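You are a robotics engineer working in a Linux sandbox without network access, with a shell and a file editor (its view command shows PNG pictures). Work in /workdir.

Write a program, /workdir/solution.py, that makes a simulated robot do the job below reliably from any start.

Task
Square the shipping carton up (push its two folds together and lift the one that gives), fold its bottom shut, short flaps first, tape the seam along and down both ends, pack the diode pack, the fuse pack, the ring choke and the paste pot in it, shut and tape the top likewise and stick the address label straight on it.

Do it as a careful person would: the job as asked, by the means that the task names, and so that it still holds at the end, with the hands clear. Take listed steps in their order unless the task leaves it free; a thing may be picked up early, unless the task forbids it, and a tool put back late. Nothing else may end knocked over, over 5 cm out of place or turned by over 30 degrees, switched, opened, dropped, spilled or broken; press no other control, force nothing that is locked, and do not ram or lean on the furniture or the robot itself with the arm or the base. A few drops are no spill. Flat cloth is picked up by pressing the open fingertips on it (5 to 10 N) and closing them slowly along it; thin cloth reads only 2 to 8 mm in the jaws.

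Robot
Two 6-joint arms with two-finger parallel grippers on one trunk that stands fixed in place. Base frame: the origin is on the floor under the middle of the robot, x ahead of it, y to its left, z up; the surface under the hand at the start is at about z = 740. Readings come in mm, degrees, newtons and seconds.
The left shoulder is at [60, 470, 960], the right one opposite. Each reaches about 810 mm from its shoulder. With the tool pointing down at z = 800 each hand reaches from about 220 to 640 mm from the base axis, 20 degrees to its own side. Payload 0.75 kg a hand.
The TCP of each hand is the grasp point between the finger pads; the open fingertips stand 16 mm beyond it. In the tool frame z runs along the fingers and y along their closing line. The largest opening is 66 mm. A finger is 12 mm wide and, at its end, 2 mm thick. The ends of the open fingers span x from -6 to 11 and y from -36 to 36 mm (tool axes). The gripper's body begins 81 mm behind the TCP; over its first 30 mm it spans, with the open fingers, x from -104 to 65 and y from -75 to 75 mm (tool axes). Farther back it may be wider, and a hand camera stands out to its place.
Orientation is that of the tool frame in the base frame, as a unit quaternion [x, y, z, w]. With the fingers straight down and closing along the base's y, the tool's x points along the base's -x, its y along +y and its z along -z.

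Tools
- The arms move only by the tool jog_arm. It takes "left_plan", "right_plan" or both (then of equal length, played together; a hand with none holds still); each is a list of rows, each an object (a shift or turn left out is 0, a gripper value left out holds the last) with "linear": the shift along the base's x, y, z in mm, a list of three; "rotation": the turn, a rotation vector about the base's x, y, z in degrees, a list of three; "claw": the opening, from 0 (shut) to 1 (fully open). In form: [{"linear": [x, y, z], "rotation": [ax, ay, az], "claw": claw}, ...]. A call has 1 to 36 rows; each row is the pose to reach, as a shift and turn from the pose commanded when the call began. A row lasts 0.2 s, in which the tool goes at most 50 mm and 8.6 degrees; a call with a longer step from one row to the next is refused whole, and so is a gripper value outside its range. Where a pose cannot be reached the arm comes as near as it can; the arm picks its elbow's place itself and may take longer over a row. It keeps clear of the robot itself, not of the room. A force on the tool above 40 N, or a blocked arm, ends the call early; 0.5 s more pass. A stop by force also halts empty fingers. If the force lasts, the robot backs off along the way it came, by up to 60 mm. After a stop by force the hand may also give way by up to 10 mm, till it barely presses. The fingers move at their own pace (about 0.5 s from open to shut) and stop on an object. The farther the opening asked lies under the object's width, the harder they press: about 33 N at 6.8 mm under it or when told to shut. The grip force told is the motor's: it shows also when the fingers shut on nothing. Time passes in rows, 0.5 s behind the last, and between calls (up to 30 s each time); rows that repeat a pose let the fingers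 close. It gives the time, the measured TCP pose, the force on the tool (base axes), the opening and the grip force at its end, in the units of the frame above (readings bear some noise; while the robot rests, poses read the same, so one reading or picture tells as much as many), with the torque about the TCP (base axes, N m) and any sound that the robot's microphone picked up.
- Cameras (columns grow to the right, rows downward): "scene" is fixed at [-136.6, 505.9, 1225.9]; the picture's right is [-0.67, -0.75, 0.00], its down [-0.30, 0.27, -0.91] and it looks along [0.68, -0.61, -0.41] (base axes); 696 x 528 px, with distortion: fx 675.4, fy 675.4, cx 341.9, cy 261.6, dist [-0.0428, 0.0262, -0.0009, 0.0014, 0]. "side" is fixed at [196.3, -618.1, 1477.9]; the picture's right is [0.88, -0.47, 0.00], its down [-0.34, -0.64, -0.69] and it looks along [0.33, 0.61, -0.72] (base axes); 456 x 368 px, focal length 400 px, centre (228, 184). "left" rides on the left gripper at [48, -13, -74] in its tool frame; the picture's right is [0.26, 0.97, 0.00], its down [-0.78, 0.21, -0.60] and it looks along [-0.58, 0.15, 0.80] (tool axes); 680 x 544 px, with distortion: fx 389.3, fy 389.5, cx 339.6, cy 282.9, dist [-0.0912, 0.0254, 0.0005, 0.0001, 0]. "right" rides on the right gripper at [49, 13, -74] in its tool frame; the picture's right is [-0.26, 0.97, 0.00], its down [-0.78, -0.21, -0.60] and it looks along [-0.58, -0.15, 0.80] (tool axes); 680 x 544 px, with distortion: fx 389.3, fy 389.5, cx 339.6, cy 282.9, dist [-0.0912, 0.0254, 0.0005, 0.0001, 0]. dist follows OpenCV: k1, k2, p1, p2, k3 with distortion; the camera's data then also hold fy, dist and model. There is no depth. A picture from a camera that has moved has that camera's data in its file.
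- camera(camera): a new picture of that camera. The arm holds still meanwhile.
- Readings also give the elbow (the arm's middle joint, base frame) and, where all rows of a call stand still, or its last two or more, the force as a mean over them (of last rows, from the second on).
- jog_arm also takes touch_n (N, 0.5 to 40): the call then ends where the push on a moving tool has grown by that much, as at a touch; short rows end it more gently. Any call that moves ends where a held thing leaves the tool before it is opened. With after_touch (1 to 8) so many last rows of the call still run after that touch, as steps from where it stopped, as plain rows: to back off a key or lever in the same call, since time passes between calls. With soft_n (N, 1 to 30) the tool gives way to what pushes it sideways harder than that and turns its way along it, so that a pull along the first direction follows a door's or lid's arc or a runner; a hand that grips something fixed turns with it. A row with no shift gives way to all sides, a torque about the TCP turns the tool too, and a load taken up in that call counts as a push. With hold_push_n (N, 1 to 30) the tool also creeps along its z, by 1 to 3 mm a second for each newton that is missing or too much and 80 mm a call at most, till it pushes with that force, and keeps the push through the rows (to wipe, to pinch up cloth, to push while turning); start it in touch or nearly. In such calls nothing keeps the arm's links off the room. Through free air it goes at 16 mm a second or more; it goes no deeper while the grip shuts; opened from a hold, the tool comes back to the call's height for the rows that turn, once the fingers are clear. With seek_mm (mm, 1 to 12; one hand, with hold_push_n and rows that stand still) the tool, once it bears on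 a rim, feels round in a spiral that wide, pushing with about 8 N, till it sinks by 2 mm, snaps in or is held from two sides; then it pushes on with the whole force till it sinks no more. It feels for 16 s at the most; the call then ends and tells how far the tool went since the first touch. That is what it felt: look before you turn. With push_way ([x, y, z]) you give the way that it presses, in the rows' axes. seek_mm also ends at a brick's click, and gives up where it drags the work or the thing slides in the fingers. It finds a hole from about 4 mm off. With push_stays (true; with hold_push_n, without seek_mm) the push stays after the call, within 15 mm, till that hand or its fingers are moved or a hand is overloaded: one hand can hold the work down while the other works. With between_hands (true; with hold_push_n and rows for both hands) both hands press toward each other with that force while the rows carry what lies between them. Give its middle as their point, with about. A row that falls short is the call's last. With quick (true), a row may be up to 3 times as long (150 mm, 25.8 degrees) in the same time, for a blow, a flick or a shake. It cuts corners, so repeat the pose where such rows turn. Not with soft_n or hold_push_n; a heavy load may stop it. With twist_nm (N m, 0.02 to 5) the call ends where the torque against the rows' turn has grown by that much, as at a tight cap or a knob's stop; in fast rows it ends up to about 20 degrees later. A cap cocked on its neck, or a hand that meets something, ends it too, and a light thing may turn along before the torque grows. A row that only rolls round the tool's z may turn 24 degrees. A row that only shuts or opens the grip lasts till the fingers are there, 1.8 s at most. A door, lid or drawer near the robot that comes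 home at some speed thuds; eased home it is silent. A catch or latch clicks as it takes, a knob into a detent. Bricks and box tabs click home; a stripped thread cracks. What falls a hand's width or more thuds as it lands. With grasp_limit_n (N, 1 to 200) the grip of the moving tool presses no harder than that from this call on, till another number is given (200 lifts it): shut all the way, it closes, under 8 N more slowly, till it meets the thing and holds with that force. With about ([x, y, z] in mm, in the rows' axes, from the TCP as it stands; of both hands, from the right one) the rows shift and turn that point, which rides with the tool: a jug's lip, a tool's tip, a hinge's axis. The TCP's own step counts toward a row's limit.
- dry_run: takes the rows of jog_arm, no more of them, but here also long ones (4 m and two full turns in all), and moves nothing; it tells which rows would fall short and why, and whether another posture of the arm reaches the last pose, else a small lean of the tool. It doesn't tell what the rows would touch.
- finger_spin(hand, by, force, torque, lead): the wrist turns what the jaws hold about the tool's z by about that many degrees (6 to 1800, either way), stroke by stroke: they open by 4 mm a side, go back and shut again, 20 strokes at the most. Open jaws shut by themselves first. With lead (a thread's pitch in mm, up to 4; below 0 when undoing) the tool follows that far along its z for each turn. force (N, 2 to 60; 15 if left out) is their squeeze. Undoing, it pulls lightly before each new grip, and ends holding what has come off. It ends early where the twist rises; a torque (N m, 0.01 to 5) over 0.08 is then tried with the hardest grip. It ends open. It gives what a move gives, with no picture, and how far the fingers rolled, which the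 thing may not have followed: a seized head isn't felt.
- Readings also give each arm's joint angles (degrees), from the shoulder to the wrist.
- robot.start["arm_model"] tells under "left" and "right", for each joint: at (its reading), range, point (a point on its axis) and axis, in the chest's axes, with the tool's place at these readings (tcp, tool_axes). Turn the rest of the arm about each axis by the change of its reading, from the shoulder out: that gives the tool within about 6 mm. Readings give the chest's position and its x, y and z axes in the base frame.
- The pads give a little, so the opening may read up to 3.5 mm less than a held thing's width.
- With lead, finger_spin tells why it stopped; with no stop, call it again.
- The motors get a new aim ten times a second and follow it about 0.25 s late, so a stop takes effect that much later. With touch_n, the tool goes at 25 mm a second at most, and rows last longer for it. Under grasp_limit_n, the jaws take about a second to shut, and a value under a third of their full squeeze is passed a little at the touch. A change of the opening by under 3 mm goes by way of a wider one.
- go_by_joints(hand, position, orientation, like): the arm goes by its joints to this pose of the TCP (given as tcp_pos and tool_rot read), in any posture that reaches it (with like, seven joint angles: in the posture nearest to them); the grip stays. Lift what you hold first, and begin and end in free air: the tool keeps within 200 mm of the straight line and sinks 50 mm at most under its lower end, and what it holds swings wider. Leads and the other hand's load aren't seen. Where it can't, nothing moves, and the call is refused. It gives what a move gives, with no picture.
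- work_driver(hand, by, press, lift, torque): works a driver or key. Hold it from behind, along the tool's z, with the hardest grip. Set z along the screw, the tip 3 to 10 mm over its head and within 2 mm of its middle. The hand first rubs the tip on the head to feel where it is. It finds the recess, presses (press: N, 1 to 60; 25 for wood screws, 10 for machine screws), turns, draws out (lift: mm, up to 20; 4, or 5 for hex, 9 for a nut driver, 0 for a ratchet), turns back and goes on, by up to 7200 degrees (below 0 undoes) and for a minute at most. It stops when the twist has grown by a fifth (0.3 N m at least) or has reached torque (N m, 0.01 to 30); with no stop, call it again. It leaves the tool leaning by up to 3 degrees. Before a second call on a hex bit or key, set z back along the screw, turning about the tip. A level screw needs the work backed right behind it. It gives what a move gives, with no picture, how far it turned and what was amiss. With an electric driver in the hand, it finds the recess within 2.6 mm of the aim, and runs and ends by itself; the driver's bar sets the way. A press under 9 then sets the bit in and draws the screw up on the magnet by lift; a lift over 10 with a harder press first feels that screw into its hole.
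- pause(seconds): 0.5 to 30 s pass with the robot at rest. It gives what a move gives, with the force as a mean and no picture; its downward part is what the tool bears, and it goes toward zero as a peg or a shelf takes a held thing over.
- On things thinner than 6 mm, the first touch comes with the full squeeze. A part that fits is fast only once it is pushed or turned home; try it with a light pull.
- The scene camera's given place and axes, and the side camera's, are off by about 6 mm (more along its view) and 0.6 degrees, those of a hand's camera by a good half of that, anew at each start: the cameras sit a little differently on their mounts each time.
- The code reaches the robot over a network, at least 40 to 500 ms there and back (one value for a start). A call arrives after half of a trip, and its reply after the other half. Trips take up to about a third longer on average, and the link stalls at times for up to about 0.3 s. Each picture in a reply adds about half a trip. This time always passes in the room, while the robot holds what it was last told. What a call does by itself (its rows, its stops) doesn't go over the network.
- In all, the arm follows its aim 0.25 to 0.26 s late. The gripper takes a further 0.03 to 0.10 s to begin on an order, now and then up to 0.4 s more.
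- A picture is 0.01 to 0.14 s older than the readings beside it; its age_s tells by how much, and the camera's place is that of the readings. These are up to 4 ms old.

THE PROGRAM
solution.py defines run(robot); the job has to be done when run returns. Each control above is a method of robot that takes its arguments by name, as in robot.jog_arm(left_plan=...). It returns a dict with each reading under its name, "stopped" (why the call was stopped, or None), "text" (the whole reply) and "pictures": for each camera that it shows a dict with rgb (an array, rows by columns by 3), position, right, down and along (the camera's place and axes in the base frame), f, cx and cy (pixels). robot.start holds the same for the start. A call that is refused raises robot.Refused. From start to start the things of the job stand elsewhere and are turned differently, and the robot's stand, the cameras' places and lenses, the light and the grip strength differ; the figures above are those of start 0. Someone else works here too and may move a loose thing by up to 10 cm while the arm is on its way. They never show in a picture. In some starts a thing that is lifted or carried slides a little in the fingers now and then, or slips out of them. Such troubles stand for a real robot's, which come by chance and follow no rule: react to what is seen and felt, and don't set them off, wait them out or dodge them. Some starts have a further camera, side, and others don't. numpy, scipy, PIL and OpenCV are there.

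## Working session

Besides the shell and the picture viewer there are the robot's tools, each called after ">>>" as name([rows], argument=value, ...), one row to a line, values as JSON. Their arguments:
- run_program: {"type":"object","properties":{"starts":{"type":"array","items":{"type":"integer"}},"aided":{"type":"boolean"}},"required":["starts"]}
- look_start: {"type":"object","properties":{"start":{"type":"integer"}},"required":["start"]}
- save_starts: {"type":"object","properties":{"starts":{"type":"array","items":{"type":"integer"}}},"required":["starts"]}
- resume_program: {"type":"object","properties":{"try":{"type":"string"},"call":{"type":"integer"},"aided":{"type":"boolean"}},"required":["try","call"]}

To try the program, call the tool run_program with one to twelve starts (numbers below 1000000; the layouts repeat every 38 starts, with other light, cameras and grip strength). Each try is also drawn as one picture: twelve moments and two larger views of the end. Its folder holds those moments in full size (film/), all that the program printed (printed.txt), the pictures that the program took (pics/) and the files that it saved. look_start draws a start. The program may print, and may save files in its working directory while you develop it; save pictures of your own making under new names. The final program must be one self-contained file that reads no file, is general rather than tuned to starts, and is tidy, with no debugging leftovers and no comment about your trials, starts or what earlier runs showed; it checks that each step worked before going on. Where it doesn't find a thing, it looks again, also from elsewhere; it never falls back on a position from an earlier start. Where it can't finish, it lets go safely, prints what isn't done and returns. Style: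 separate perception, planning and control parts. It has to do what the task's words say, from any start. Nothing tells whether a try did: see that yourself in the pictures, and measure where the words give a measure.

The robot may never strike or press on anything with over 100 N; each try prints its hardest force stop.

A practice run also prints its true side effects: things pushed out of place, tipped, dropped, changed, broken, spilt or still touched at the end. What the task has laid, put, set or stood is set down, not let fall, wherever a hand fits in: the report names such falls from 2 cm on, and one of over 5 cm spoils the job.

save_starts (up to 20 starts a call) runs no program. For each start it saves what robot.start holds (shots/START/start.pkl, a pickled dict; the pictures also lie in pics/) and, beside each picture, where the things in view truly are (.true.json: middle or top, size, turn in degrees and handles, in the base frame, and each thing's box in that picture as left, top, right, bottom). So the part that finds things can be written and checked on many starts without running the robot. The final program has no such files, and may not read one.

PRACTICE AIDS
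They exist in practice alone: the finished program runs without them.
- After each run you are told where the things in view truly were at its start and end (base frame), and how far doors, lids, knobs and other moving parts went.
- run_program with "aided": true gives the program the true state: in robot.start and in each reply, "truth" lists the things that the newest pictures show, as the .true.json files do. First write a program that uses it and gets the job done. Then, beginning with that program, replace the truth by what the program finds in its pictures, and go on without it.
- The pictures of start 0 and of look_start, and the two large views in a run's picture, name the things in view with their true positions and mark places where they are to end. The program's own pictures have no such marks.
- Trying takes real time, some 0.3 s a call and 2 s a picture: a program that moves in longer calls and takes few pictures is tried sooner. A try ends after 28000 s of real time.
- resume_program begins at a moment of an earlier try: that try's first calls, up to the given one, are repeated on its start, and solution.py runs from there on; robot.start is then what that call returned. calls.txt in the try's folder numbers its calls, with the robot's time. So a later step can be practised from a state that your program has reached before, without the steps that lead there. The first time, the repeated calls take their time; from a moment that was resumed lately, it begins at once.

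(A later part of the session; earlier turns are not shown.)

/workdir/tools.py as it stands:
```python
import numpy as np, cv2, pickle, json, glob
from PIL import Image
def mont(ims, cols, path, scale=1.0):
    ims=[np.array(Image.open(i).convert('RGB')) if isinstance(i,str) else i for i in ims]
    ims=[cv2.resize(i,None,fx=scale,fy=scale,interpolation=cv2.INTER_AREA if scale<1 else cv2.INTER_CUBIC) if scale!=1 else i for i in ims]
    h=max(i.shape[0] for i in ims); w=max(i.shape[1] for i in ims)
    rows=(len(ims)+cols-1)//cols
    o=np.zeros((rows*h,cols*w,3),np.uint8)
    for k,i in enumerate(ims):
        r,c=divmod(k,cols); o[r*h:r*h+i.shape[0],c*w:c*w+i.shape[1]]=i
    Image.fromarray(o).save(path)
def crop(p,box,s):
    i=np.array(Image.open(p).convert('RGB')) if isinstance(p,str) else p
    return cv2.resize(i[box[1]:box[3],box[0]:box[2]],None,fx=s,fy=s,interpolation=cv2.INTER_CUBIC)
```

>>> run_program(starts=[0], aided=true)

```text
start 0: the program ran to its end; ended at 15 s after 16 calls; force stops 0; side effects: none; picture: runs/003_start0/film.png
truly, at the start (base frame, mm): shipping carton middle [476.0, -103.0, 742.0], turned -80.0 degrees; diode pack middle [593.0, 246.0, 759.0], turned -83.0 degrees; shipping carton inside top [437.0, -110.0, 813.0], turned -80.0 degrees; fuse pack middle [604.0, 150.0, 760.0], turned -83.0 degrees; ring choke middle [517.0, 240.0, 756.0], turned -83.0 degrees; paste pot middle [528.0, 146.0, 760.0], turned -83.0 degrees; address label middle [344.0, 214.0, 815.0], turned -93.0 degrees; label feeder middle [370.0, 213.0, 777.0], turned -93.0 degrees; shipping carton left bottom flap middle [395.0, -87.0, 748.0], turned to 0.0 degrees (shut 90.0, open 0.0); shipping carton front bottom flap middle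 [396.0, -117.0, 742.0], turned to 0.0 degrees (shut 90.0, open 0.0); shipping carton left wall middle [471.0, -74.0, 748.0], turned to 2.0 degrees (shut 90.0, open 0.0); shipping carton back bottom flap middle [419.0, -255.0, 751.0], turned to 0.0 degrees (shut 90.0, open 0.0); goods tray middle [560.0, 200.0, 746.0], turned -83.0 degrees; shipping carton left top flap middle [548.0, -61.0, 748.0], turned to 0.0 degrees (shut 90.0, open 0.0); shipping carton right bottom flap middle [428.0, -284.0, 744.0], turned to -0.0 degrees (shut 90.0, open 0.0); shipping carton back wall middle [499.0, -241.0, 751.0], turned to 178.0 degrees (shut 90.0, open 0.0)
truly, at the end (base frame, mm): shipping carton middle [476.0, -103.0, 742.0], turned -80.0 degrees; diode pack middle [593.0, 246.0, 759.0], turned -83.0 degrees; shipping carton inside top [437.0, -110.0, 813.0], turned -80.0 degrees; fuse pack middle [604.0, 150.0, 760.0], turned -83.0 degrees; ring choke middle [517.0, 240.0, 756.0], turned -83.0 degrees; paste pot middle [528.0, 146.0, 760.0], turned -83.0 degrees; address label middle [344.0, 214.0, 815.0], turned -93.0 degrees; red tape gun middle [466.0, -466.0, 769.0], turned 15.0 degrees; label feeder middle [370.0, 213.0, 777.0], turned -93.0 degrees; shipping carton right bottom flap middle [428.0, -284.0, 744.0], turned to -0.0 degrees (shut 90.0, open 0.0); shipping carton back bottom flap middle [419.0, -255.0, 751.0], turned to 0.0 degrees (shut 90.0, open 0.0); shipping carton back wall middle [499.0, -241.0, 751.0], turned to 178.0 degrees (shut 90.0, open 0.0); shipping carton right top flap middle [581.0, -258.0, 744.0], turned to -0.0 degrees (shut 90.0, open 0.0); goods tray middle [560.0, 200.0, 746.0], turned -83.0 degrees; shipping carton back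 top flap middle [580.0, -228.0, 751.0], turned to 0.0 degrees (shut 90.0, open 0.0); white banana plug middle [822.0, -518.0, 751.0], turned -90.0 degrees
truly, parts that move: shipping carton left bottom flap turns from 90 (shut) to 0 (open) degrees: 0 at the start, 0 to 0 on the way, 0 at the end; shipping carton front bottom flap turns from 90 (shut) to 0 (open) degrees: 0 at the start, 0 to 0 on the way, 0 at the end; shipping carton left wall turns from 90 (shut) to 0 (open) degrees: 2 at the start, 2 to 2 on the way, 2 at the end; shipping carton back bottom flap turns from 90 (shut) to 0 (open) degrees: 0 at the start, 0 to 0 on the way, 0 at the end; shipping carton left top flap turns from 90 (shut) to 0 (open) degrees: 0 at the start, 0 to 0 on the way, 0 at the end; shipping carton right bottom flap turns from 90 (shut) to 0 (open) degrees: -0 at the start, -0 to -0 on the way, -0 at the end; shipping carton back wall turns from 90 (shut) to 0 (open) degrees: 178 at the start, 178 to 178 on the way, 178 at the end; shipping carton back top flap turns from 90 (shut) to 0 (open) degrees: 0 at the start, 0 to 0 on the way, 0 at the end
st axes', 'truth', 'pictures']) [] 4.879934310913086
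taken dict_keys(['stopped', 'text', 'taken', 'truth', 'pictures']) 6.649442672729492
[480, -470, 900] [472.4, -468.9, 903.4] [-0.002, 1.0, 0.007, -0.005] [-8.8, 0.4, -0.2] None 8.793823003768921
[560, -500, 850] [556.1, -498.4, 852.5] [-0.001, 1.0, 0.007, -0.003] [-11.3, 0.9, 0.3] None 12.796757698059082
[400, -500, 880] [397.3, -499.0, 880.6] [-0.002, 1.0, 0.009, -0.007] [8.4, -0.4, -1.4] None 17.50249671936035
[480, -500, 850] [477.0, -501.8, 856.4] [-0.007, 0.964, 0.01, 0.266] [1.7, -0.2, 3.8] None 21.895138025283813
[500, -500, 830] [482.5, -500.8, 852.2] [-0.006, 0.949, 0.011, 0.316] [-0.4, -2.3, 2.1] None 25.778857946395874
t: 12.2
left_tcp_pos: [397.4, 201.2, 1000.6]
left_tool_rot: [-0.002, 1.0, 0.001, -0.001]
left_ft_force: [-5.7, 3.6, -0.2]
left_moment: [0.12, 0.1, 0.01]
left_finger_gap: 65.9
left_grip_force: 0.1
left_joint angles: [38.5, 14.8, 0.0, 81.8, 0.0, 83.6, 38.7]
left_elbow: [165.4, 386.3, 1237.8]
right_tcp_pos: [482.5, -500.8, 852.2]
right_tool_rot: [-0.006, 0.949, 0.011, 0.316]
right_ft_force: [-0.4, -2.3, 2.1]
right_moment: [0.17, 0.13, 0.17]
right_finger_gap: 66.2
right_grip_force: 0.0
right_joint angles: [-6.7, 10.7, 0.0, 129.8, 60.7, 6.2, -66.2]
right_elbow: [174.1, -484.6, 1245.9]
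right hand out of reach, approached as far as the arm can: row 2 (row 2: the arm can't take that pose from this posture; short by 8.0 mm and 7.0 degrees)
right joints allow a turn about the tool's z of: [250.0, -110.0]
chest position: [-0.1, 0.2, 960.2]
chest axes: [[1.0, 0.0, 0.0], [0.0, 1.0, 0.0], [0.0, 0.0, 1.0]]
t: 14.2
left_tcp_pos: [397.6, 201.1, 1000.6]
left_tool_rot: [-0.002, 1.0, 0.001, -0.001]
left_ft_force: [-3.9, 2.2, -1.1]
left_moment: [0.08, 0.1, 0.02]
left_finger_gap: 65.9
left_grip_force: 0.0
left_joint angles: [38.5, 14.8, 0.0, 81.8, 0.0, 83.5, 38.7]
left_elbow: [165.4, 386.3, 1237.8]
right_tcp_pos: [480.0, -500.8, 850.6]
right_tool_rot: [-0.003, 0.951, 0.011, 0.31]
right_ft_force: [-1.2, -1.5, 1.1]
right_moment: [0.18, 0.14, 0.2]
right_finger_gap: 66.2
right_grip_force: 0.0
right_joint angles: [-6.7, 10.7, 0.0, 129.9, 55.6, 6.4, -60.8]
right_elbow: [174.1, -484.6, 1245.9]
right hand out of reach, approached as far as the arm can: row 1 (row 1: the arm can't take that pose from this posture; short by 15.0 mm and 6.0 degrees)
right joints allow a turn about the tool's z of: [250.0, -110.0]
chest position: [-0.1, 0.2, 960.2]
chest axes: [[1.0, 0.0, 0.0], [0.0, 1.0, 0.0], [0.0, 0.0, 1.0]]
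```

```bash
cd /workdir; ls -R runs/003_start0 | head -60; head -c 1500 runs/003_start0/printed.txt; echo; grep -v "^\[{" runs/003_start0/printed.txt | sed -n 2,24p | cut -c1-400; cat runs/003_start0/calls.txt | cut -c1-200; python3 -c "
from tools import *
fs=sorted(glob.glob('runs/003_start0/pics/*_right.png'))
print(fs)
mont(fs[1:7],3,'tmp/a.png',1.0)"
```

```text
runs/003_start0:
calls.txt
film
film.png
log.pkl
pics
printed.txt
solution.py

runs/003_start0/film:
00_0s.png
01_0s.png
02_5s.png
03_5s.png
04_5s.png
05_11s.png
06_11s.png
07_15s.png
08_15s.png
09_15s.png
10_15s.png
11_15s.png

runs/003_start0/pics:
000_left.json
000_left.png
000_right.json
000_right.png
000_scene.json
000_scene.png
000_side.json
000_side.png
002_right.json
002_right.png
005_right.json
005_right.png
007_right.json
007_right.png
009_right.json
009_right.png
012_right.json
012_right.png
014_right.json
014_right.png
017_right.json
017_right.png
018_scene.json
018_scene.png
/workdir/runs/003_start0 ['.link', 'solution.py', 'printed.txt', 'pics'] ['Refused', '_answer', '_n', 'start']
[{'name': 'shipping carton', 'centre': [476.0, -103.0, 742.0], 'size': [200.0, 91.0, 4.0], 'yaw': -80.0, 'tilt': 0, 'foot_top_z': [740.0, 743.0]}, {'name': 'diode pack', 'centre': [593.0, 246.0, 759.0], 'size': [80.0, 45.0, 28.0], 'yaw': -83.0, 'tilt': 0, 'foot_top_z': [745.0, 773.0]}, {'name': 'shipping carton inside', 'top': [437.0, -110.0, 813.0], 'size': [188.0, 128.0], 'yaw': -80.0}, {'name': 'fuse pack', 'centre': [604.0, 150.0, 760.0], 'size': [60.0, 40.0, 30.0], 'yaw': -83.0, 'tilt': 0, 'foot_top_z': [745.0, 775.0]}, {'name': 'ring choke', 'centre': [517.0, 240.0, 756.0], 'size': [46.0, 46.0, 22.0], 'yaw': -83.0, 'tilt': 0, 'foot_top_z': [745.0, 767.0]}, {'name': 'paste pot', 'centre': [528.0, 146.0, 760.0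], 'size': [46.0, 46.0, 30.0], 'yaw': -83.0, 'tilt': 0, 'foot_top_z': [745.0, 775.0]}, {'name': 'address label', 'centre': [344.0, 214.0, 815.0], 'size': [76.0, 114.0, 0.0], 'yaw': -93.0, 'tilt': 0, 'foot_top_z': [814.0, 816.0]}, {'name': 'label feeder', 'centre': [370.0, 213.0, 777.0], 'size': [120.0, 118.0, 75.0], 'yaw': -93.0, 'tilt': 0, 'foot_top_z': [740.0, 815.0]}, {'name': 'shipping carton left bottom flap', 'centre': [395.0, -87.0, 748.0], 'handles': [[372.0, -113.0, 749.0]], 'moves': 'turns', 'axis': [0.17, -0.99, 0.03], 'pivot': [430.0, -81.0, 748.0], 'now': 0.0, 'shut_open': [90.0, 0.0]}, {'name': 'shipping carton front bottom flap', 'centre': [39
t: 3.5
left_tcp_pos: [396.2, 201.8, 1000.0]
left_tool_rot: [-0.002, 1.0, 0.002, -0.003]
left_ft_force: [-7.8, 6.0, -2.0]
left_moment: [0.19, 0.13, 0.02]
left_finger_gap: 65.9
left_grip_force: 0.0
left_joint angles: [38.6, 14.7, 0.0, 82.1, 0.0, 83.6, 38.7]
left_elbow: [164.2, 386.4, 1233.5]
right_tcp_pos: [413.6, -449.5, 1003.1]
right_tool_rot: [0.0, 1.0, 0.006, -0.004]
right_ft_force: [-7.3, 0.0, -2.2]
right_moment: [-0.08, 0.27, -0.01]
right_finger_gap: 66.2
right_grip_force: 0.2
right_joint angles: [3.0, 0.3, 0.0, 100.6, 0.7, 79.6, 2.8]
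right_elbow: [121.3, -467.9, 1259.9]
left joints allow a turn about the tool's z of: [210.0, -130.0]
right joints allow a turn about the tool's z of: [170.0, -170.0]
chest position: [-0.1, 0.2, 960.2]
chest axes: [[1.0, 0.0, 0.0], [0.0, 1.0, 0.0], [0.0, 0.0, 1.0]] dict_keys(['stopped', 'text', 't', 'left_tcp_pos', 'left_tool_rot', 'left_ft_force', 'left_moment', 'left_finger_gap', 'left_grip_force', 'left_joint angles', 'left_elbow', 'right_tcp_pos', 'right_tool_rot', 'right_ft_force', 'right_moment', 'right_finger_gap', 'right_grip_force', 'right_joint angles', 'right_elbow', "left joints allo
taken dict_keys(['stopped', 'text', 'taken', 'truth', 'pictures']) 6.649442672729492
[480, -470, 900] [472.4, -468.9, 903.4] [-0.002, 1.0, 0.007, -0.005] [-8.8, 0.4, -0.2] None 8.793823003768921
1 3.5 s jog_arm
2 3.6 s camera
3 5.2 s jog_arm
4 5.3 s camera
5 6.8 s jog_arm
6 7.0 s camera
7 8.9 s jog_arm
8 9.1 s camera
9 10.9 s jog_arm
10 11.0 s camera
11 12.2 s jog_arm
12 12.3 s camera
13 13.2 s jog_arm
14 14.2 s jog_arm
15 14.3 s camera
16 14.6 s camera
['runs/003_start0/pics/000_right.png', 'runs/003_start0/pics/002_right.png', 'runs/003_start0/pics/005_right.png', 'runs/003_start0/pics/007_right.png', 'runs/003_start0/pics/009_right.png', 'runs/003_start0/pics/012_right.png', 'runs/003_start0/pics/014_right.png', 'runs/003_start0/pics/017_right.png']
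```

View /workdir/tmp/a.png

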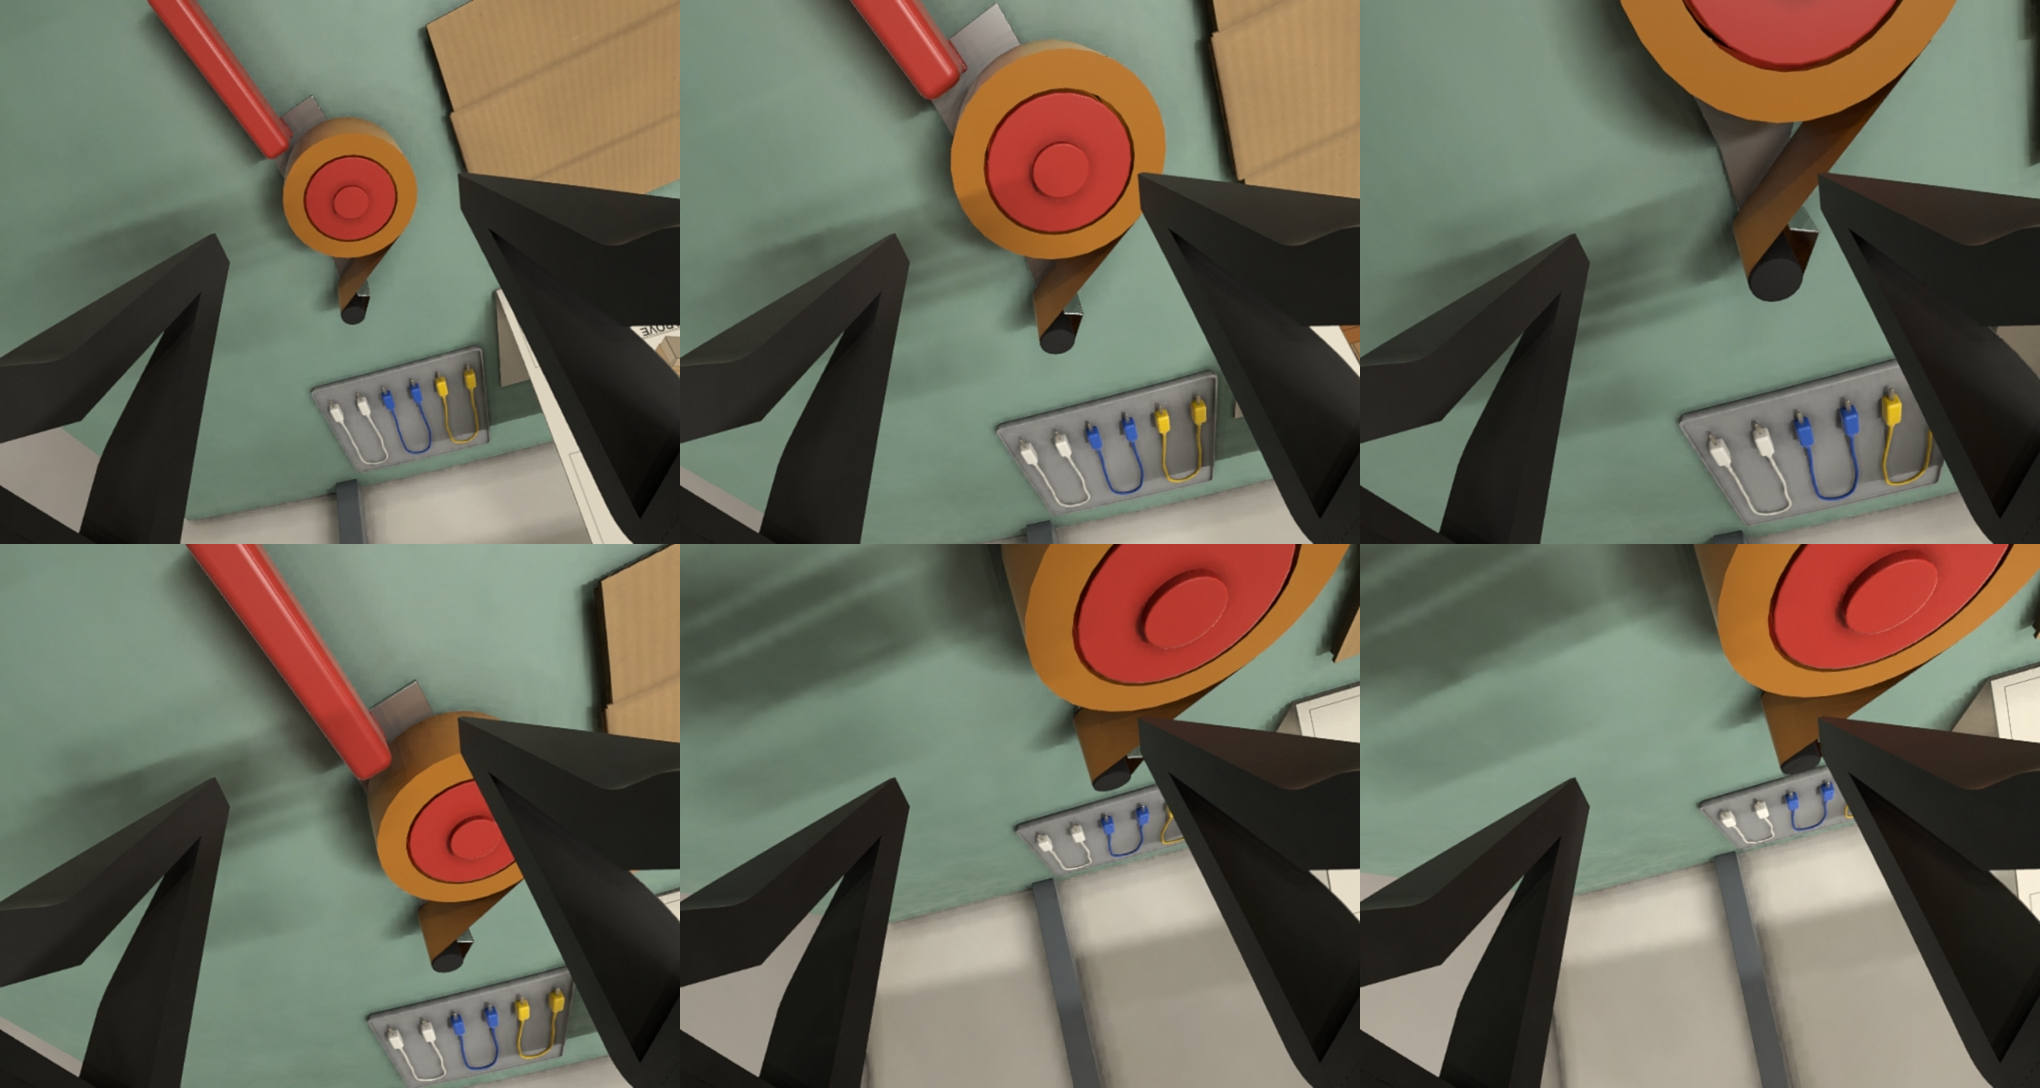

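```bash
cd /workdir; cat > src/kin.py <<'E'
import numpy as np, cv2, pickle, os, time
from scipy.spatial.transform import Rotation as Rot
np.set_printoptions(precision=1,suppress=True,linewidth=170)
def unit(v):
    v=np.asarray(v,float); return v/np.linalg.norm(v)
def rv(v): return Rot.from_rotvec(np.radians(v)).as_matrix()
def rotvec(R): return np.degrees(Rot.from_matrix(R).as_rotvec())
def frame(z,y):
    z=unit(z); y=unit(np.asarray(y,float)-np.dot(y,z)*z); return np.column_stack([np.cross(y,z),y,z])
def framex(z,x):
    z=unit(z); x=unit(np.asarray(x,float)-np.dot(x,z)*z); return np.column_stack([x,np.cross(z,x),z])
def pose(R,p):
    T=np.eye(4);T[:3,:3]=R;T[:3,3]=p;return T
def inv(T): return pose(T[:3,:3].T,-T[:3,:3].T@T[:3,3])
def app(T,p): return np.asarray(p,float)@T[:3,:3].T+T[:3,3]
def Ry(a):
    c,s=np.cos(np.radians(a)),np.sin(np.radians(a)); return np.array([[c,0,s],[0,1,0],[-s,0,c]])
def Rz(a):
    c,s=np.cos(np.radians(a)),np.sin(np.radians(a)); return np.array([[c,-s,0],[s,c,0],[0,0,1]])
def Rx(a):
    c,s=np.cos(np.radians(a)),np.sin(np.radians(a)); return np.array([[1,0,0],[0,c,-s],[0,s,c]])
SIGN={'left':-1,'right':1}
SH={'left':np.array([60,470,960.]),'right':np.array([60,-470,960.])}
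LO=np.array([-175,-104,2,-175,-105,-175.]);HI=np.array([175,70,178,175,126,175.])
UP=np.array([59.55,0,300.]);FORE=300.;TOOL=199.75
def chain(h,q):
    s=SIGN[h]; R1=Rz(s*q[0]);R2=R1@Ry(q[1]);E=SH[h]+R2@UP;R3=R2@Ry(q[2]);W=E+R3[:,2]*FORE
    R4=R3@Rz(s*q[3]);R5=R4@Ry(q[4]);R6=R5@Rz(s*q[5])
    pts=np.array([SH[h],SH[h],E,W,W,W]);ax=np.array([s*R1[:,2],R1[:,1],R2[:,1],s*R3[:,2],R4[:,1],s*R5[:,2]])
    return pose(R6,W+R6[:,2]*TOOL),pts,ax
def fk(h,q): return chain(h,q)[0]
def jac(h,q):
    T,P,A=chain(h,q); return np.vstack([np.cross(A,T[:3,3]-P).T/1000,A.T])
def ik_all(h,T):
    s=SIGN[h];W=T[:3,3]-T[:3,2]*TOOL-SH[h];a=np.degrees(np.arctan2(W[1],W[0]));r=np.hypot(W[0],W[1]);d=np.hypot(r,W[2])
    L=np.linalg.norm(UP);b=np.degrees(np.arctan2(UP[0],UP[2]))
    c=(d*d-L*L-FORE**2)/(2*L*FORE)
    if abs(c)>1: return []
    e=np.arccos(c);q2=np.degrees(np.arctan2(r,W[2])-np.arctan2(FORE*np.sin(e),L+FORE*c))-b;q3=np.degrees(e)+b
    M=(Rz(a)@Ry(q2+q3)).T@T[:3,:3];out=[]
    for g in(1,-1):
        q5=g*np.degrees(np.arccos(np.clip(M[2,2],-1,1)));q4=np.degrees(np.arctan2(g*M[1,2],g*M[0,2]));q6=np.degrees(np.arctan2(g*M[2,1],-g*M[2,0]))
        out.append(np.array([s*a,q2,q3,s*q4,q5,s*q6]))
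    return out
def margin(q): return min((q-LO).min(),(HI-q).min())
def ik(h,T,near):
    c=[q for q in ik_all(h,T) if margin(q)>0]
    return min(c,key=lambda q:np.abs(q-near).sum()) if c else None
def cam_pose(p): return pose(np.column_stack([p['right'],p['down'],p['along']]),p['position'])
E
cat > src/rig0.py <<'E'
from kin import *
class Rig:
    def __init__(s,robot):
        s.r=robot; s.last=robot.start
        s.cmd={h:s.read(h) for h in('left','right')}
        s.qc={h:s.q(h) for h in('left','right')}
        s.log=[]
    def q(s,h): return np.delete(np.array(s.last[h+'_joint angles']),2)
    def read(s,h):
        return pose(Rot.from_quat(s.last[h+'_tool_rot']).as_matrix(),s.last[h+'_tcp_pos'])
    def play(s,paths,claw={},**kw):
        n=max(map(len,paths.values()))
        paths={h:p+[p[-1]]*(n-len(p)) for h,p in paths.items()}
        for a in range(0,n,36):
            plans={}
            for h,p in paths.items():
                c=s.cmd[h]
                plans[h+'_plan']=[dict(linear=(t[:3,3]-c[:3,3]).tolist(),rotation=rotvec(t[:3,:3]@c[:3,:3].T).tolist(),**({'claw':claw[h]} if h in claw else {})) for t in p[a:a+36]]
                s.cmd[h]=p[a:a+36][-1]; s.qc[h]=ik(h,s.cmd[h],s.qc[h])
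            s.last=s.r.jog_arm(**plans,**kw)
            if s.last['stopped'] or 'out of reach' in s.last['text']: print('STOP',s.last['text'])
            s.log.append(dict(kind='move',cmd=dict(s.cmd),rep={k:v for k,v in s.last.items() if k!='pictures'}))
        return s.last
    def jmove(s,hold=1,**tg):
        paths={}
        for h,T in tg.items():
            q0=s.qc[h];q1=ik(h,T,q0)
            for n in range(1,100):
                p=[fk(h,q0+(q1-q0)*k/n) for k in range(n+1)]
                if all(np.linalg.norm(a[:3,3]-b[:3,3])<40 and np.linalg.norm(rotvec(a[:3,:3].T@b[:3,:3]))<8 for a,b in zip(p,p[1:])) and np.abs(q1-q0).max()/n<10: break
            paths[h]=p[1:]+[p[-1]]*hold
        return s.play(paths)
    def pic(s,c):
        r=s.r.camera(camera=c)
        s.log.append(dict(kind='pic',cam=c,pic=r['pictures'][c],truth=r.get('truth'),rep={k:v for k,v in s.last.items() if k!='pictures'}))
        return r
    def save(s): pickle.dump(s.log,open('log.pkl','wb'))
E
cat > solution.py <<'E'
import sys; sys.path.insert(0,'/workdir/src')
from rig0 import *
def run(robot):
    g=Rig(robot)
    CAM={h:inv(g.read(h))@cam_pose(robot.start['pictures'][h]) for h in SIGN}
    rng=np.random.default_rng(1)
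    g.jmove(left=pose(frame([0,0,-1],[0,1,0]),[350,450,1020]),right=pose(frame([0,0,-1],[0,1,0]),[350,-450,1020]))
    g.pic('scene');g.pic('side')
    for h in ('right','left'):
        s=SIGN[h];n=0
        while n<26:
            p=np.array([rng.uniform(300,540),-s*rng.uniform(-60,380),rng.uniform(880,1060)])
            z=unit([rng.uniform(-.4,1),s*rng.uniform(-.4,1.2),-rng.uniform(.3,1)])
            R=frame(z,Rz(rng.uniform(-110,110))@[0,1,0])
            T=pose(R,p);q=ik(h,T,g.qc[h])
            if q is None or margin(q)<8 or q[4]<18 or q[2]<35: continue
            C=T@CAM[h]
            if C[2,3]<900: continue
            u=app(inv(C),[660,-120,830]);u=u[:2]/u[2] if u[2]>0 else np.array([9,9])
            if not(abs(u[0])<.3 and -.55<u[1]<.45): continue
            if app(T,[-110,0,-130])[0]>610 or app(T,[-110,0,-130])[2]<900: continue
            g.jmove(**{h:T},hold=3);g.pic(h);n+=1
        g.jmove(**{h:pose(frame([0,0,-1],[0,1,0]),[350,-s*450,1020])})
    for p,z,y in (([585,-450,835],[-.5,0,-.8],[0,1,0]),([545,-440,830],[-.25,0.1,-.8],[0,1,0]),([570,-440,835],[0,.0,-1],[1,0,0]),([570,-425,815],[0,-.3,-1],[1,0,0]),([570,-425,900],[0,0,-1],[0,1,0]),([400,-500,950],[-.5,0,-1],[0,1,0])):
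        T=pose(frame(z,y),p)
        if ik('right',T,g.qc['right']) is None: print('no',p);continue
        g.jmove(right=T);g.pic('right')
    g.save()
E
```

```text
(no output)
```

>>> run_program(starts=[0], aided=true)

```text
start 0: the program ran to its end; ended at 218 s after 119 calls; force stops 0; side effects: none; picture: runs/004_start0/film.png
truly, at the start (base frame, mm): shipping carton middle [476.0, -103.0, 742.0], turned -80.0 degrees; diode pack middle [593.0, 246.0, 759.0], turned -83.0 degrees; shipping carton inside top [437.0, -110.0, 813.0], turned -80.0 degrees; fuse pack middle [604.0, 150.0, 760.0], turned -83.0 degrees; ring choke middle [517.0, 240.0, 756.0], turned -83.0 degrees; paste pot middle [528.0, 146.0, 760.0], turned -83.0 degrees; address label middle [344.0, 214.0, 815.0], turned -93.0 degrees; label feeder middle [370.0, 213.0, 777.0], turned -93.0 degrees; shipping carton left bottom flap middle [395.0, -87.0, 748.0], turned to 0.0 degrees (shut 90.0, open 0.0); shipping carton front bottom flap middle [396.0, -117.0, 742.0], turned to 0.0 degrees (shut 90.0, open 0.0); shipping carton left wall middle [471.0, -74.0, 748.0], turned to 2.0 degrees (shut 90.0, open 0.0); shipping carton back bottom flap middle [419.0, -255.0, 751.0], turned to 0.0 degrees (shut 90.0, open 0.0); goods tray middle [560.0, 200.0, 746.0], turned -83.0 degrees; shipping carton left top flap middle [548.0, -61.0, 748.0], turned to 0.0 degrees (shut 90.0, open 0.0); shipping carton right bottom flap middle [428.0, -284.0, 744.0], turned to -0.0 degrees (shut 90.0, open 0.0); shipping carton back wall middle [499.0, -241.0, 751.0], turned to 178.0 degrees (shut 90.0, open 0.0)
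truly, at the end (base frame, mm): shipping carton middle [476.0, -103.0, 742.0], turned -80.0 degrees; diode pack middle [593.0, 246.0, 759.0], turned -83.0 degrees; shipping carton inside top [437.0, -110.0, 813.0], turned -80.0 degrees; fuse pack middle [604.0, 150.0, 760.0], turned -83.0 degrees; ring choke middle [517.0, 240.0, 756.0], turned -83.0 degrees; paste pot middle [528.0, 146.0, 760.0], turned -83.0 degrees; address label middle [344.0, 214.0, 815.0], turned -93.0 degrees; red tape gun middle [466.0, -466.0, 769.0], turned 15.0 degrees; shipping carton right bottom flap middle [428.0, -284.0, 744.0], turned to -0.0 degrees (shut 90.0, open 0.0); shipping carton back bottom flap middle [419.0, -255.0, 751.0], turned to 0.0 degrees (shut 90.0, open 0.0); shipping carton back wall middle [499.0, -241.0, 751.0], turned to 178.0 degrees (shut 90.0, open 0.0); label feeder middle [370.0, 213.0, 777.0], turned -93.0 degrees; shipping carton back top flap middle [580.0, -228.0, 751.0], turned to 0.0 degrees (shut 90.0, open 0.0); goods tray middle [560.0, 200.0, 746.0], turned -83.0 degrees; shipping carton front bottom flap middle [396.0, -117.0, 742.0], turned to 0.0 degrees (shut 90.0, open 0.0)
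truly, parts that move: shipping carton left bottom flap turns from 90 (shut) to 0 (open) degrees: 0 at the start, 0 to 0 on the way, 0 at the end; shipping carton front bottom flap turns from 90 (shut) to 0 (open) degrees: 0 at the start, 0 to 0 on the way, 0 at the end; shipping carton left wall turns from 90 (shut) to 0 (open) degrees: 2 at the start, 2 to 2 on the way, 2 at the end; shipping carton back bottom flap turns from 90 (shut) to 0 (open) degrees: 0 at the start, 0 to 0 on the way, 0 at the end; shipping carton left top flap turns from 90 (shut) to 0 (open) degrees: 0 at the start, 0 to 0 on the way, 0 at the end; shipping carton right bottom flap turns from 90 (shut) to 0 (open) degrees: -0 at the start, -0 to -0 on the way, -0 at the end; shipping carton back wall turns from 90 (shut) to 0 (open) degrees: 178 at the start, 178 to 178 on the way, 178 at the end; shipping carton back top flap turns from 90 (shut) to 0 (open) degrees: 0 at the start, 0 to 0 on the way, 0 at the end
no [585, -450, 835]
```

```bash
cd /workdir; cat >> tools.py <<'E'
def pics(run,cam=None):
    L=pickle.load(open(glob.glob(f'/workdir/runs/{run:03d}_*/log.pkl')[0],'rb'))
    return [e for e in L if e['kind']=='pic' and (cam is None or e['cam']==cam)]
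E
python3 -c "
from tools import *
P=pics(4)
print(len(P)); print([t for t in P[-2]['truth'] if 'gun' in t['name']]); print(P[-2]['pic'].keys())
mont([e['pic']['rgb'] for e in P[-5:]],3,'tmp/a.png',1.0)
mont([e['pic']['rgb'] for e in P[2:54]],9,'tmp/b.png',0.3)"
```

```text
59
[{'name': 'red tape gun', 'centre': [466.0, -466.0, 769.0], 'size': [307.0, 125.0, 58.0], 'yaw': 15.0, 'tilt': 0, 'foot_top_z': [740.0, 798.0], 'handles': [[380.0, -507.0, 769.0]]}]
dict_keys(['position', 'right', 'down', 'along', 'f', 'cx', 'cy', 'fy', 'dist', 'model', 'age_s', 'rgb'])
```

View /workdir/tmp/a.png

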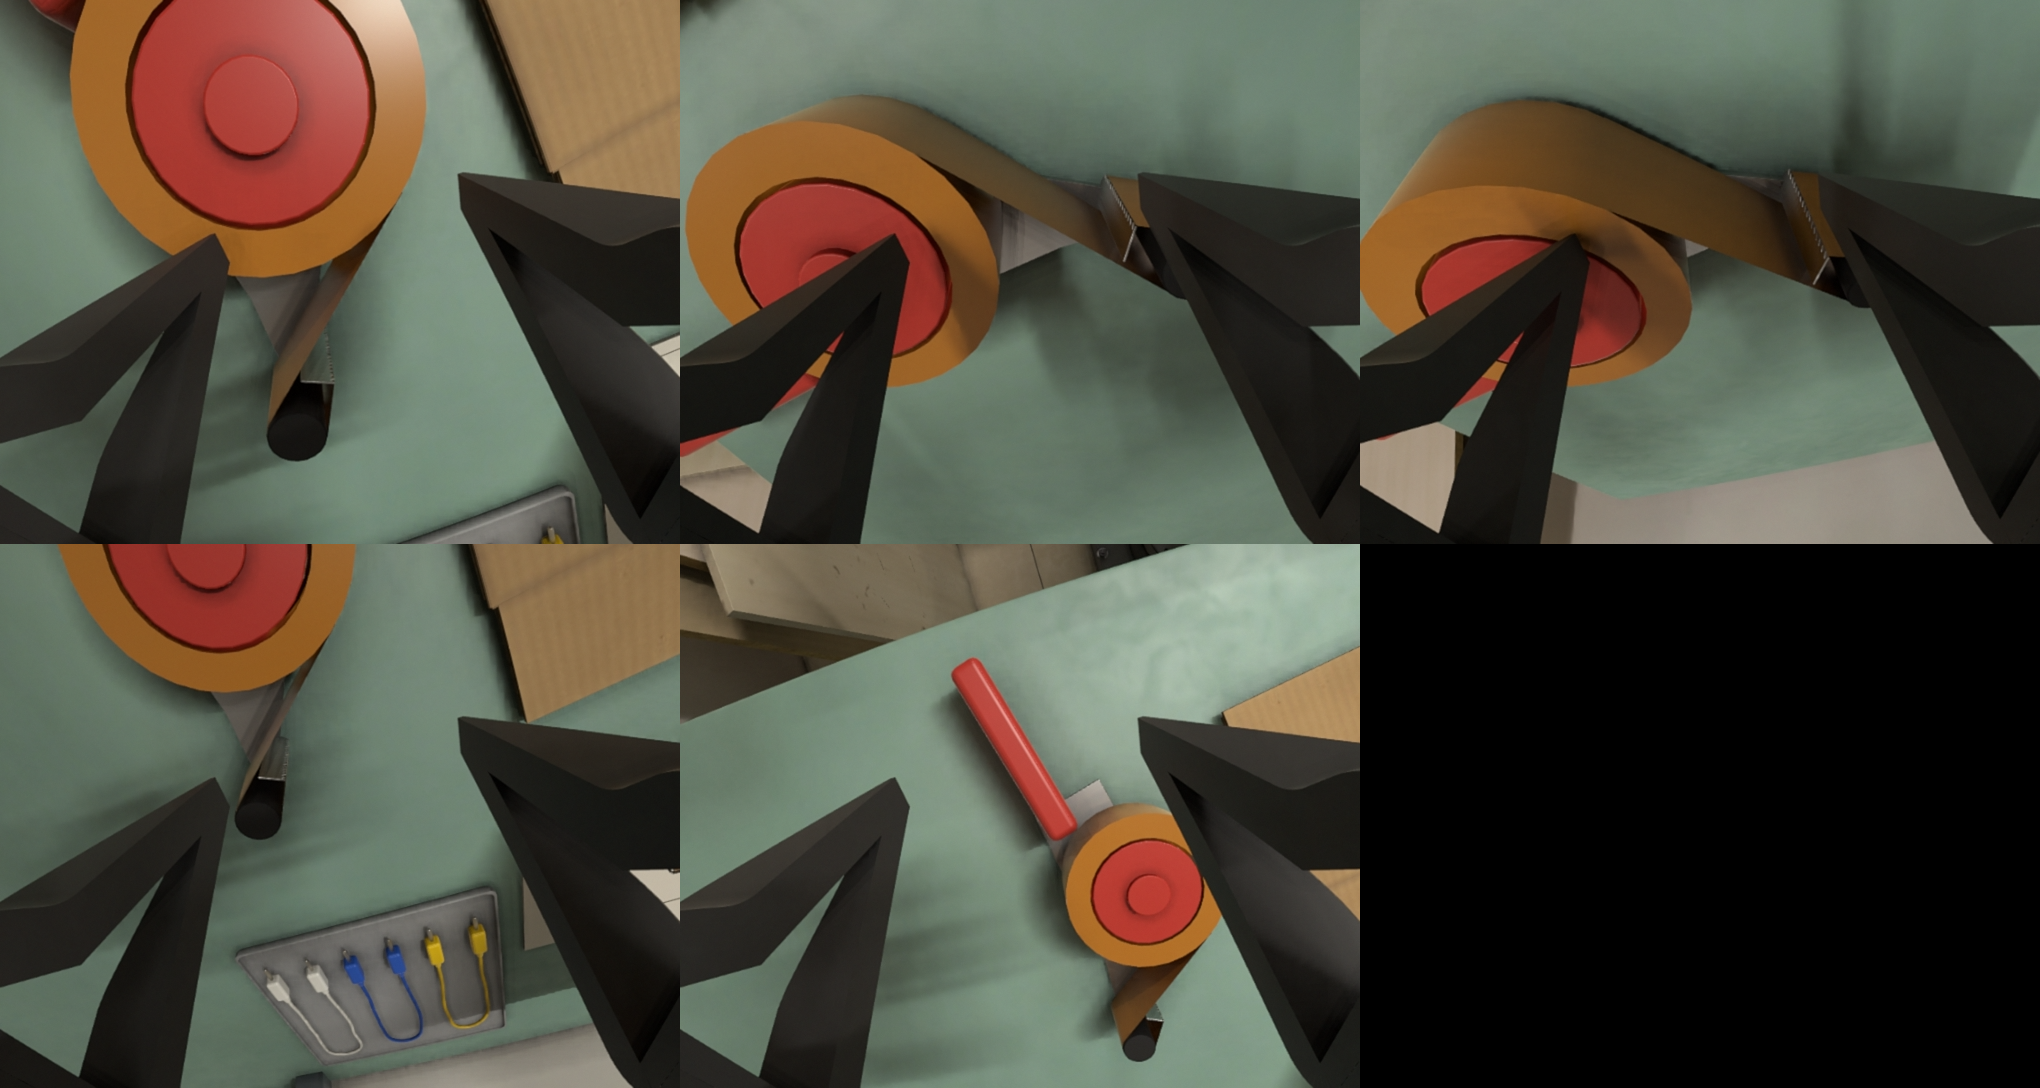

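View /workdir/tmp/b.png

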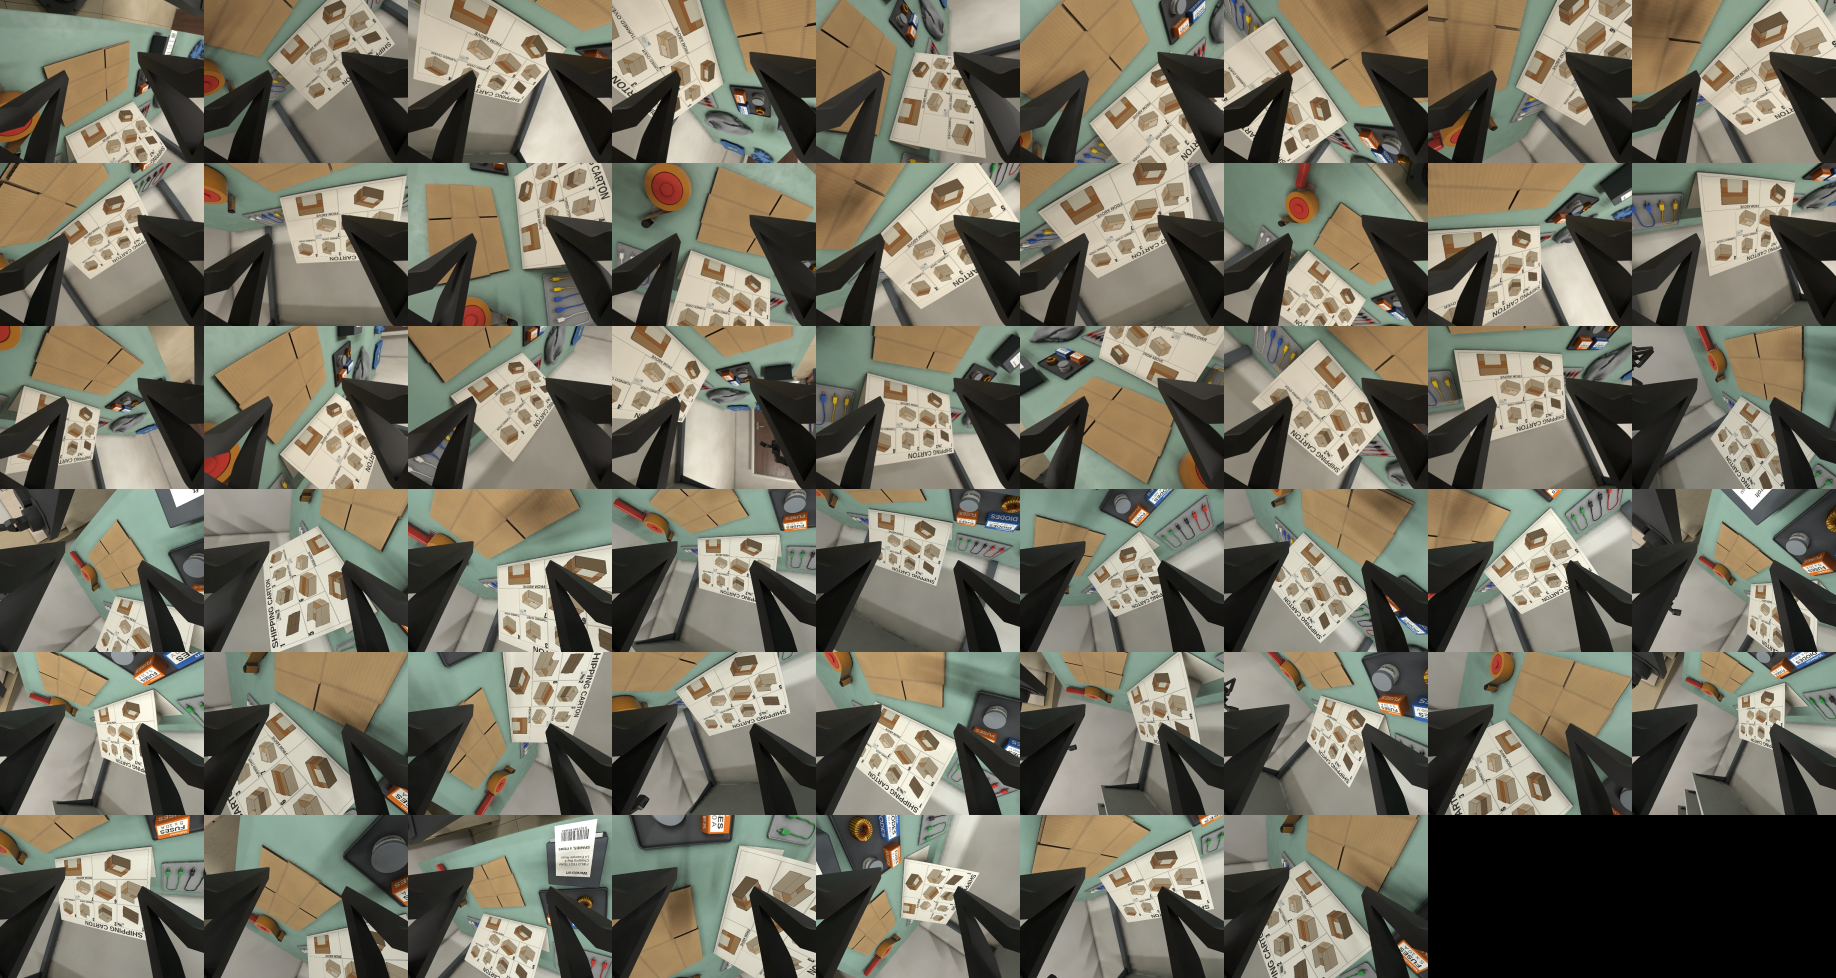

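```bash
cd /workdir; cat > src/cam0.py <<'E'
from kin import *
class View:
    def __init__(s,p,T=None):
        s.rgb=p['rgb'];s.T=cam_pose(p) if T is None else T
        u,_,v=np.linalg.svd(s.T[:3,:3]);s.T=pose(u@v,s.T[:3,3])
        s.K=np.array([[p['f'],0,p['cx']],[0,p.get('fy',p['f']),p['cy']],[0,0,1.]]);s.d=np.array(p.get('dist',np.zeros(5)),float)
    def proj(s,P,T=None):
        c=app(inv(s.T if T is None else T),P);z=np.maximum(c[...,2],1e-3);x=c[...,0]/z;y=c[...,1]/z;r=np.minimum(x*x+y*y,3);k1,k2,p1,p2,k3=s.d
        f=1+k1*r+k2*r*r
        return np.stack([s.K[0,0]*(x*f+2*p1*x*y+p2*(r+2*x*x))+s.K[0,2],s.K[1,1]*(y*f+p1*(r+2*y*y)+2*p2*x*y)+s.K[1,2]],-1)
    def ray(s,uv):
        n=cv2.undistortPointsIter(np.asarray(uv,float).reshape(-1,1,2),s.K,s.d,None,None,(3,30,1e-6))[:,0]
        d=np.c_[n,np.ones(len(n))]@s.T[:3,:3].T
        return (d/np.linalg.norm(d,axis=1)[:,None]).reshape(np.shape(uv)[:-1]+(3,))
    def hit(s,uv,z):
        d=s.ray(uv);o=s.T[:3,3];return o+d*((z-o[2])/d[...,2])[...,None]
    def rect(s,F,x0,x1,y0,y1,res,img=None):
        X,Y=np.meshgrid(np.arange(x0,x1,res),np.arange(y0,y1,res));uv=s.proj(app(F,np.stack([X,Y,0*X],-1))).astype(np.float32)
        return cv2.remap(s.rgb if img is None else img,uv[...,0],uv[...,1],cv2.INTER_CUBIC)
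def tri(vs,uvs):
    A=np.zeros((3,3));b=np.zeros(3)
    for v,u in zip(vs,uvs):
        d=v.ray(u);M=np.eye(3)-np.outer(d,d);A+=M;b+=M@v.T[:3,3]
    return np.linalg.solve(A,b)
E
cat > ba1.py <<'E'
import sys; sys.path.insert(0,'src')
from cam0 import *; from tools import *
from scipy.optimize import least_squares
P=pics(4); V=[View(e['pic']) for e in P]
sc,sd=V[0],V[1]
TL=tri([sc,sd],[(110,123),(315,41)]);BL=tri([sc,sd],[(175,313),(258,141)]);BR=tri([sc,sd],[(378,243),(360,250)])
print(TL,BL,BR,np.linalg.norm(BR-BL),np.linalg.norm(TL-BL))
x=unit(BR-BL);y=unit((BL-TL)-np.dot(BL-TL,x)*x);F=pose(np.column_stack([x,y,np.cross(x,y)]),TL)
W,H=np.linalg.norm(BR-BL),np.linalg.norm(TL-BL)
res=.6;ref=sc.rect(F,-10,W+10,-10,H+10,res)
sift=cv2.SIFT_create(contrastThreshold=.02);g=lambda i:cv2.cvtColor(i,cv2.COLOR_RGB2GRAY)
def locate(v,ref,m=70):
    k0,d0=sift.detectAndCompute(g(ref),None)
    im=v.rect(F,-m,W+m,-m,H+m,res);k,d=sift.detectAndCompute(g(im),None)
    M=[a for a,b in cv2.BFMatcher().knnMatch(d0,d,2) if a.distance<.8*b.distance]
    if len(M)<10: return 0
    a=np.array([k0[x.queryIdx].pt for x in M])*res-10;b=np.array([k[x.trainIdx].pt for x in M])*res-m
    uv=v.proj(app(F,np.c_[b,0*b[:,0]]));X=app(F,np.c_[a,0*a[:,0]])
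    Hh,inl=cv2.findHomography(a,b,cv2.RANSAC,2.);
    if inl is None or inl.sum()<12: return 0
    inl=inl[:,0]>0;T0=v.T
    f=lambda x:(v.proj(X[inl],T0@pose(rv(x[:3]),x[3:]))-uv[inl]).ravel()
    x=least_squares(f,np.zeros(6)).x;v.T=T0@pose(rv(x[:3]),x[3:]);return inl.sum()
ok=[i for i in range(2,54) if locate(V[i],ref)]
print(len(ok))
def mosaic():
    acc=0;wt=0
    for i in ok:
        v=V[i];im=v.rect(F,-10,W+10,-10,H+10,res).astype(float)
        m=cv2.erode(masks[P[i]['cam']],np.ones((9,9)));w=v.rect(F,-10,W+10,-10,H+10,res,m)/255.
        c=app(F,[W/2,H/2,0])-v.T[:3,3];w=w*(abs(unit(c)@F[:3,2])/np.linalg.norm(c))**4
        acc=acc+im*w[...,None];wt=wt+w
    return (acc/(wt[...,None]+1e-30)).astype(np.uint8)
masks={h:(np.percentile([g(e['pic']['rgb']) for e in P if e['cam']==h],80,axis=0)>75).astype(np.uint8)*255 for h in SIGN}
for h in masks: masks[h][:3]=masks[h][-3:]=0;masks[h][:,:3]=masks[h][:,-3:]=0
ref=mosaic()
ok=[i for i in range(2,54) if locate(V[i],ref)];ref=mosaic()
pts=cv2.goodFeaturesToTrack(g(ref)[25:-25,25:-25],250,.02,14)[:,0]+25
obs=[]
for i in ok+[0,1]:
    v=V[i];im=g(v.rect(F,-10,W+10,-10,H+10,res));w=v.rect(F,-10,W+10,-10,H+10,res,masks.get(P[i]['cam'],np.full(v.rgb.shape[:2],255,np.uint8)))
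    for j,(x,y) in enumerate(pts.astype(int)):
        if w[y-18:y+19,x-18:x+19].min()<250: continue
        r=cv2.matchTemplate(im[y-22:y+23,x-22:x+23],g(ref)[y-16:y+17,x-16:x+17],cv2.TM_CCOEFF_NORMED)
        _,mx,_,(a,b)=cv2.minMaxLoc(r)
        if mx<.8 or min(a,b)<1 or max(a,b)>11: continue
        da=.5*(r[b,a-1]-r[b,a+1])/(r[b,a-1]-2*mx+r[b,a+1]);db=.5*(r[b-1,a]-r[b+1,a])/(r[b-1,a]-2*mx+r[b+1,a])
        obs.append((i,j,*v.proj(app(F,[(x+a-6+da)*res-10,(y+b-6+db)*res-10,0]))))
print(len(obs))
pickle.dump((F,pts*res-10,np.array(obs),[v.T for v in V],masks),open('tmp/ba1.pkl','wb'))
mont([ref],1,'tmp/a.png',2.2)
E
python3 ba1.py
```

```text
[ 826.7  101.8 1009.5] [681.2 102.2 749.8] [ 683.3 -317.7  749.1] 419.9282088588831 297.74935454677296
52
7989
```

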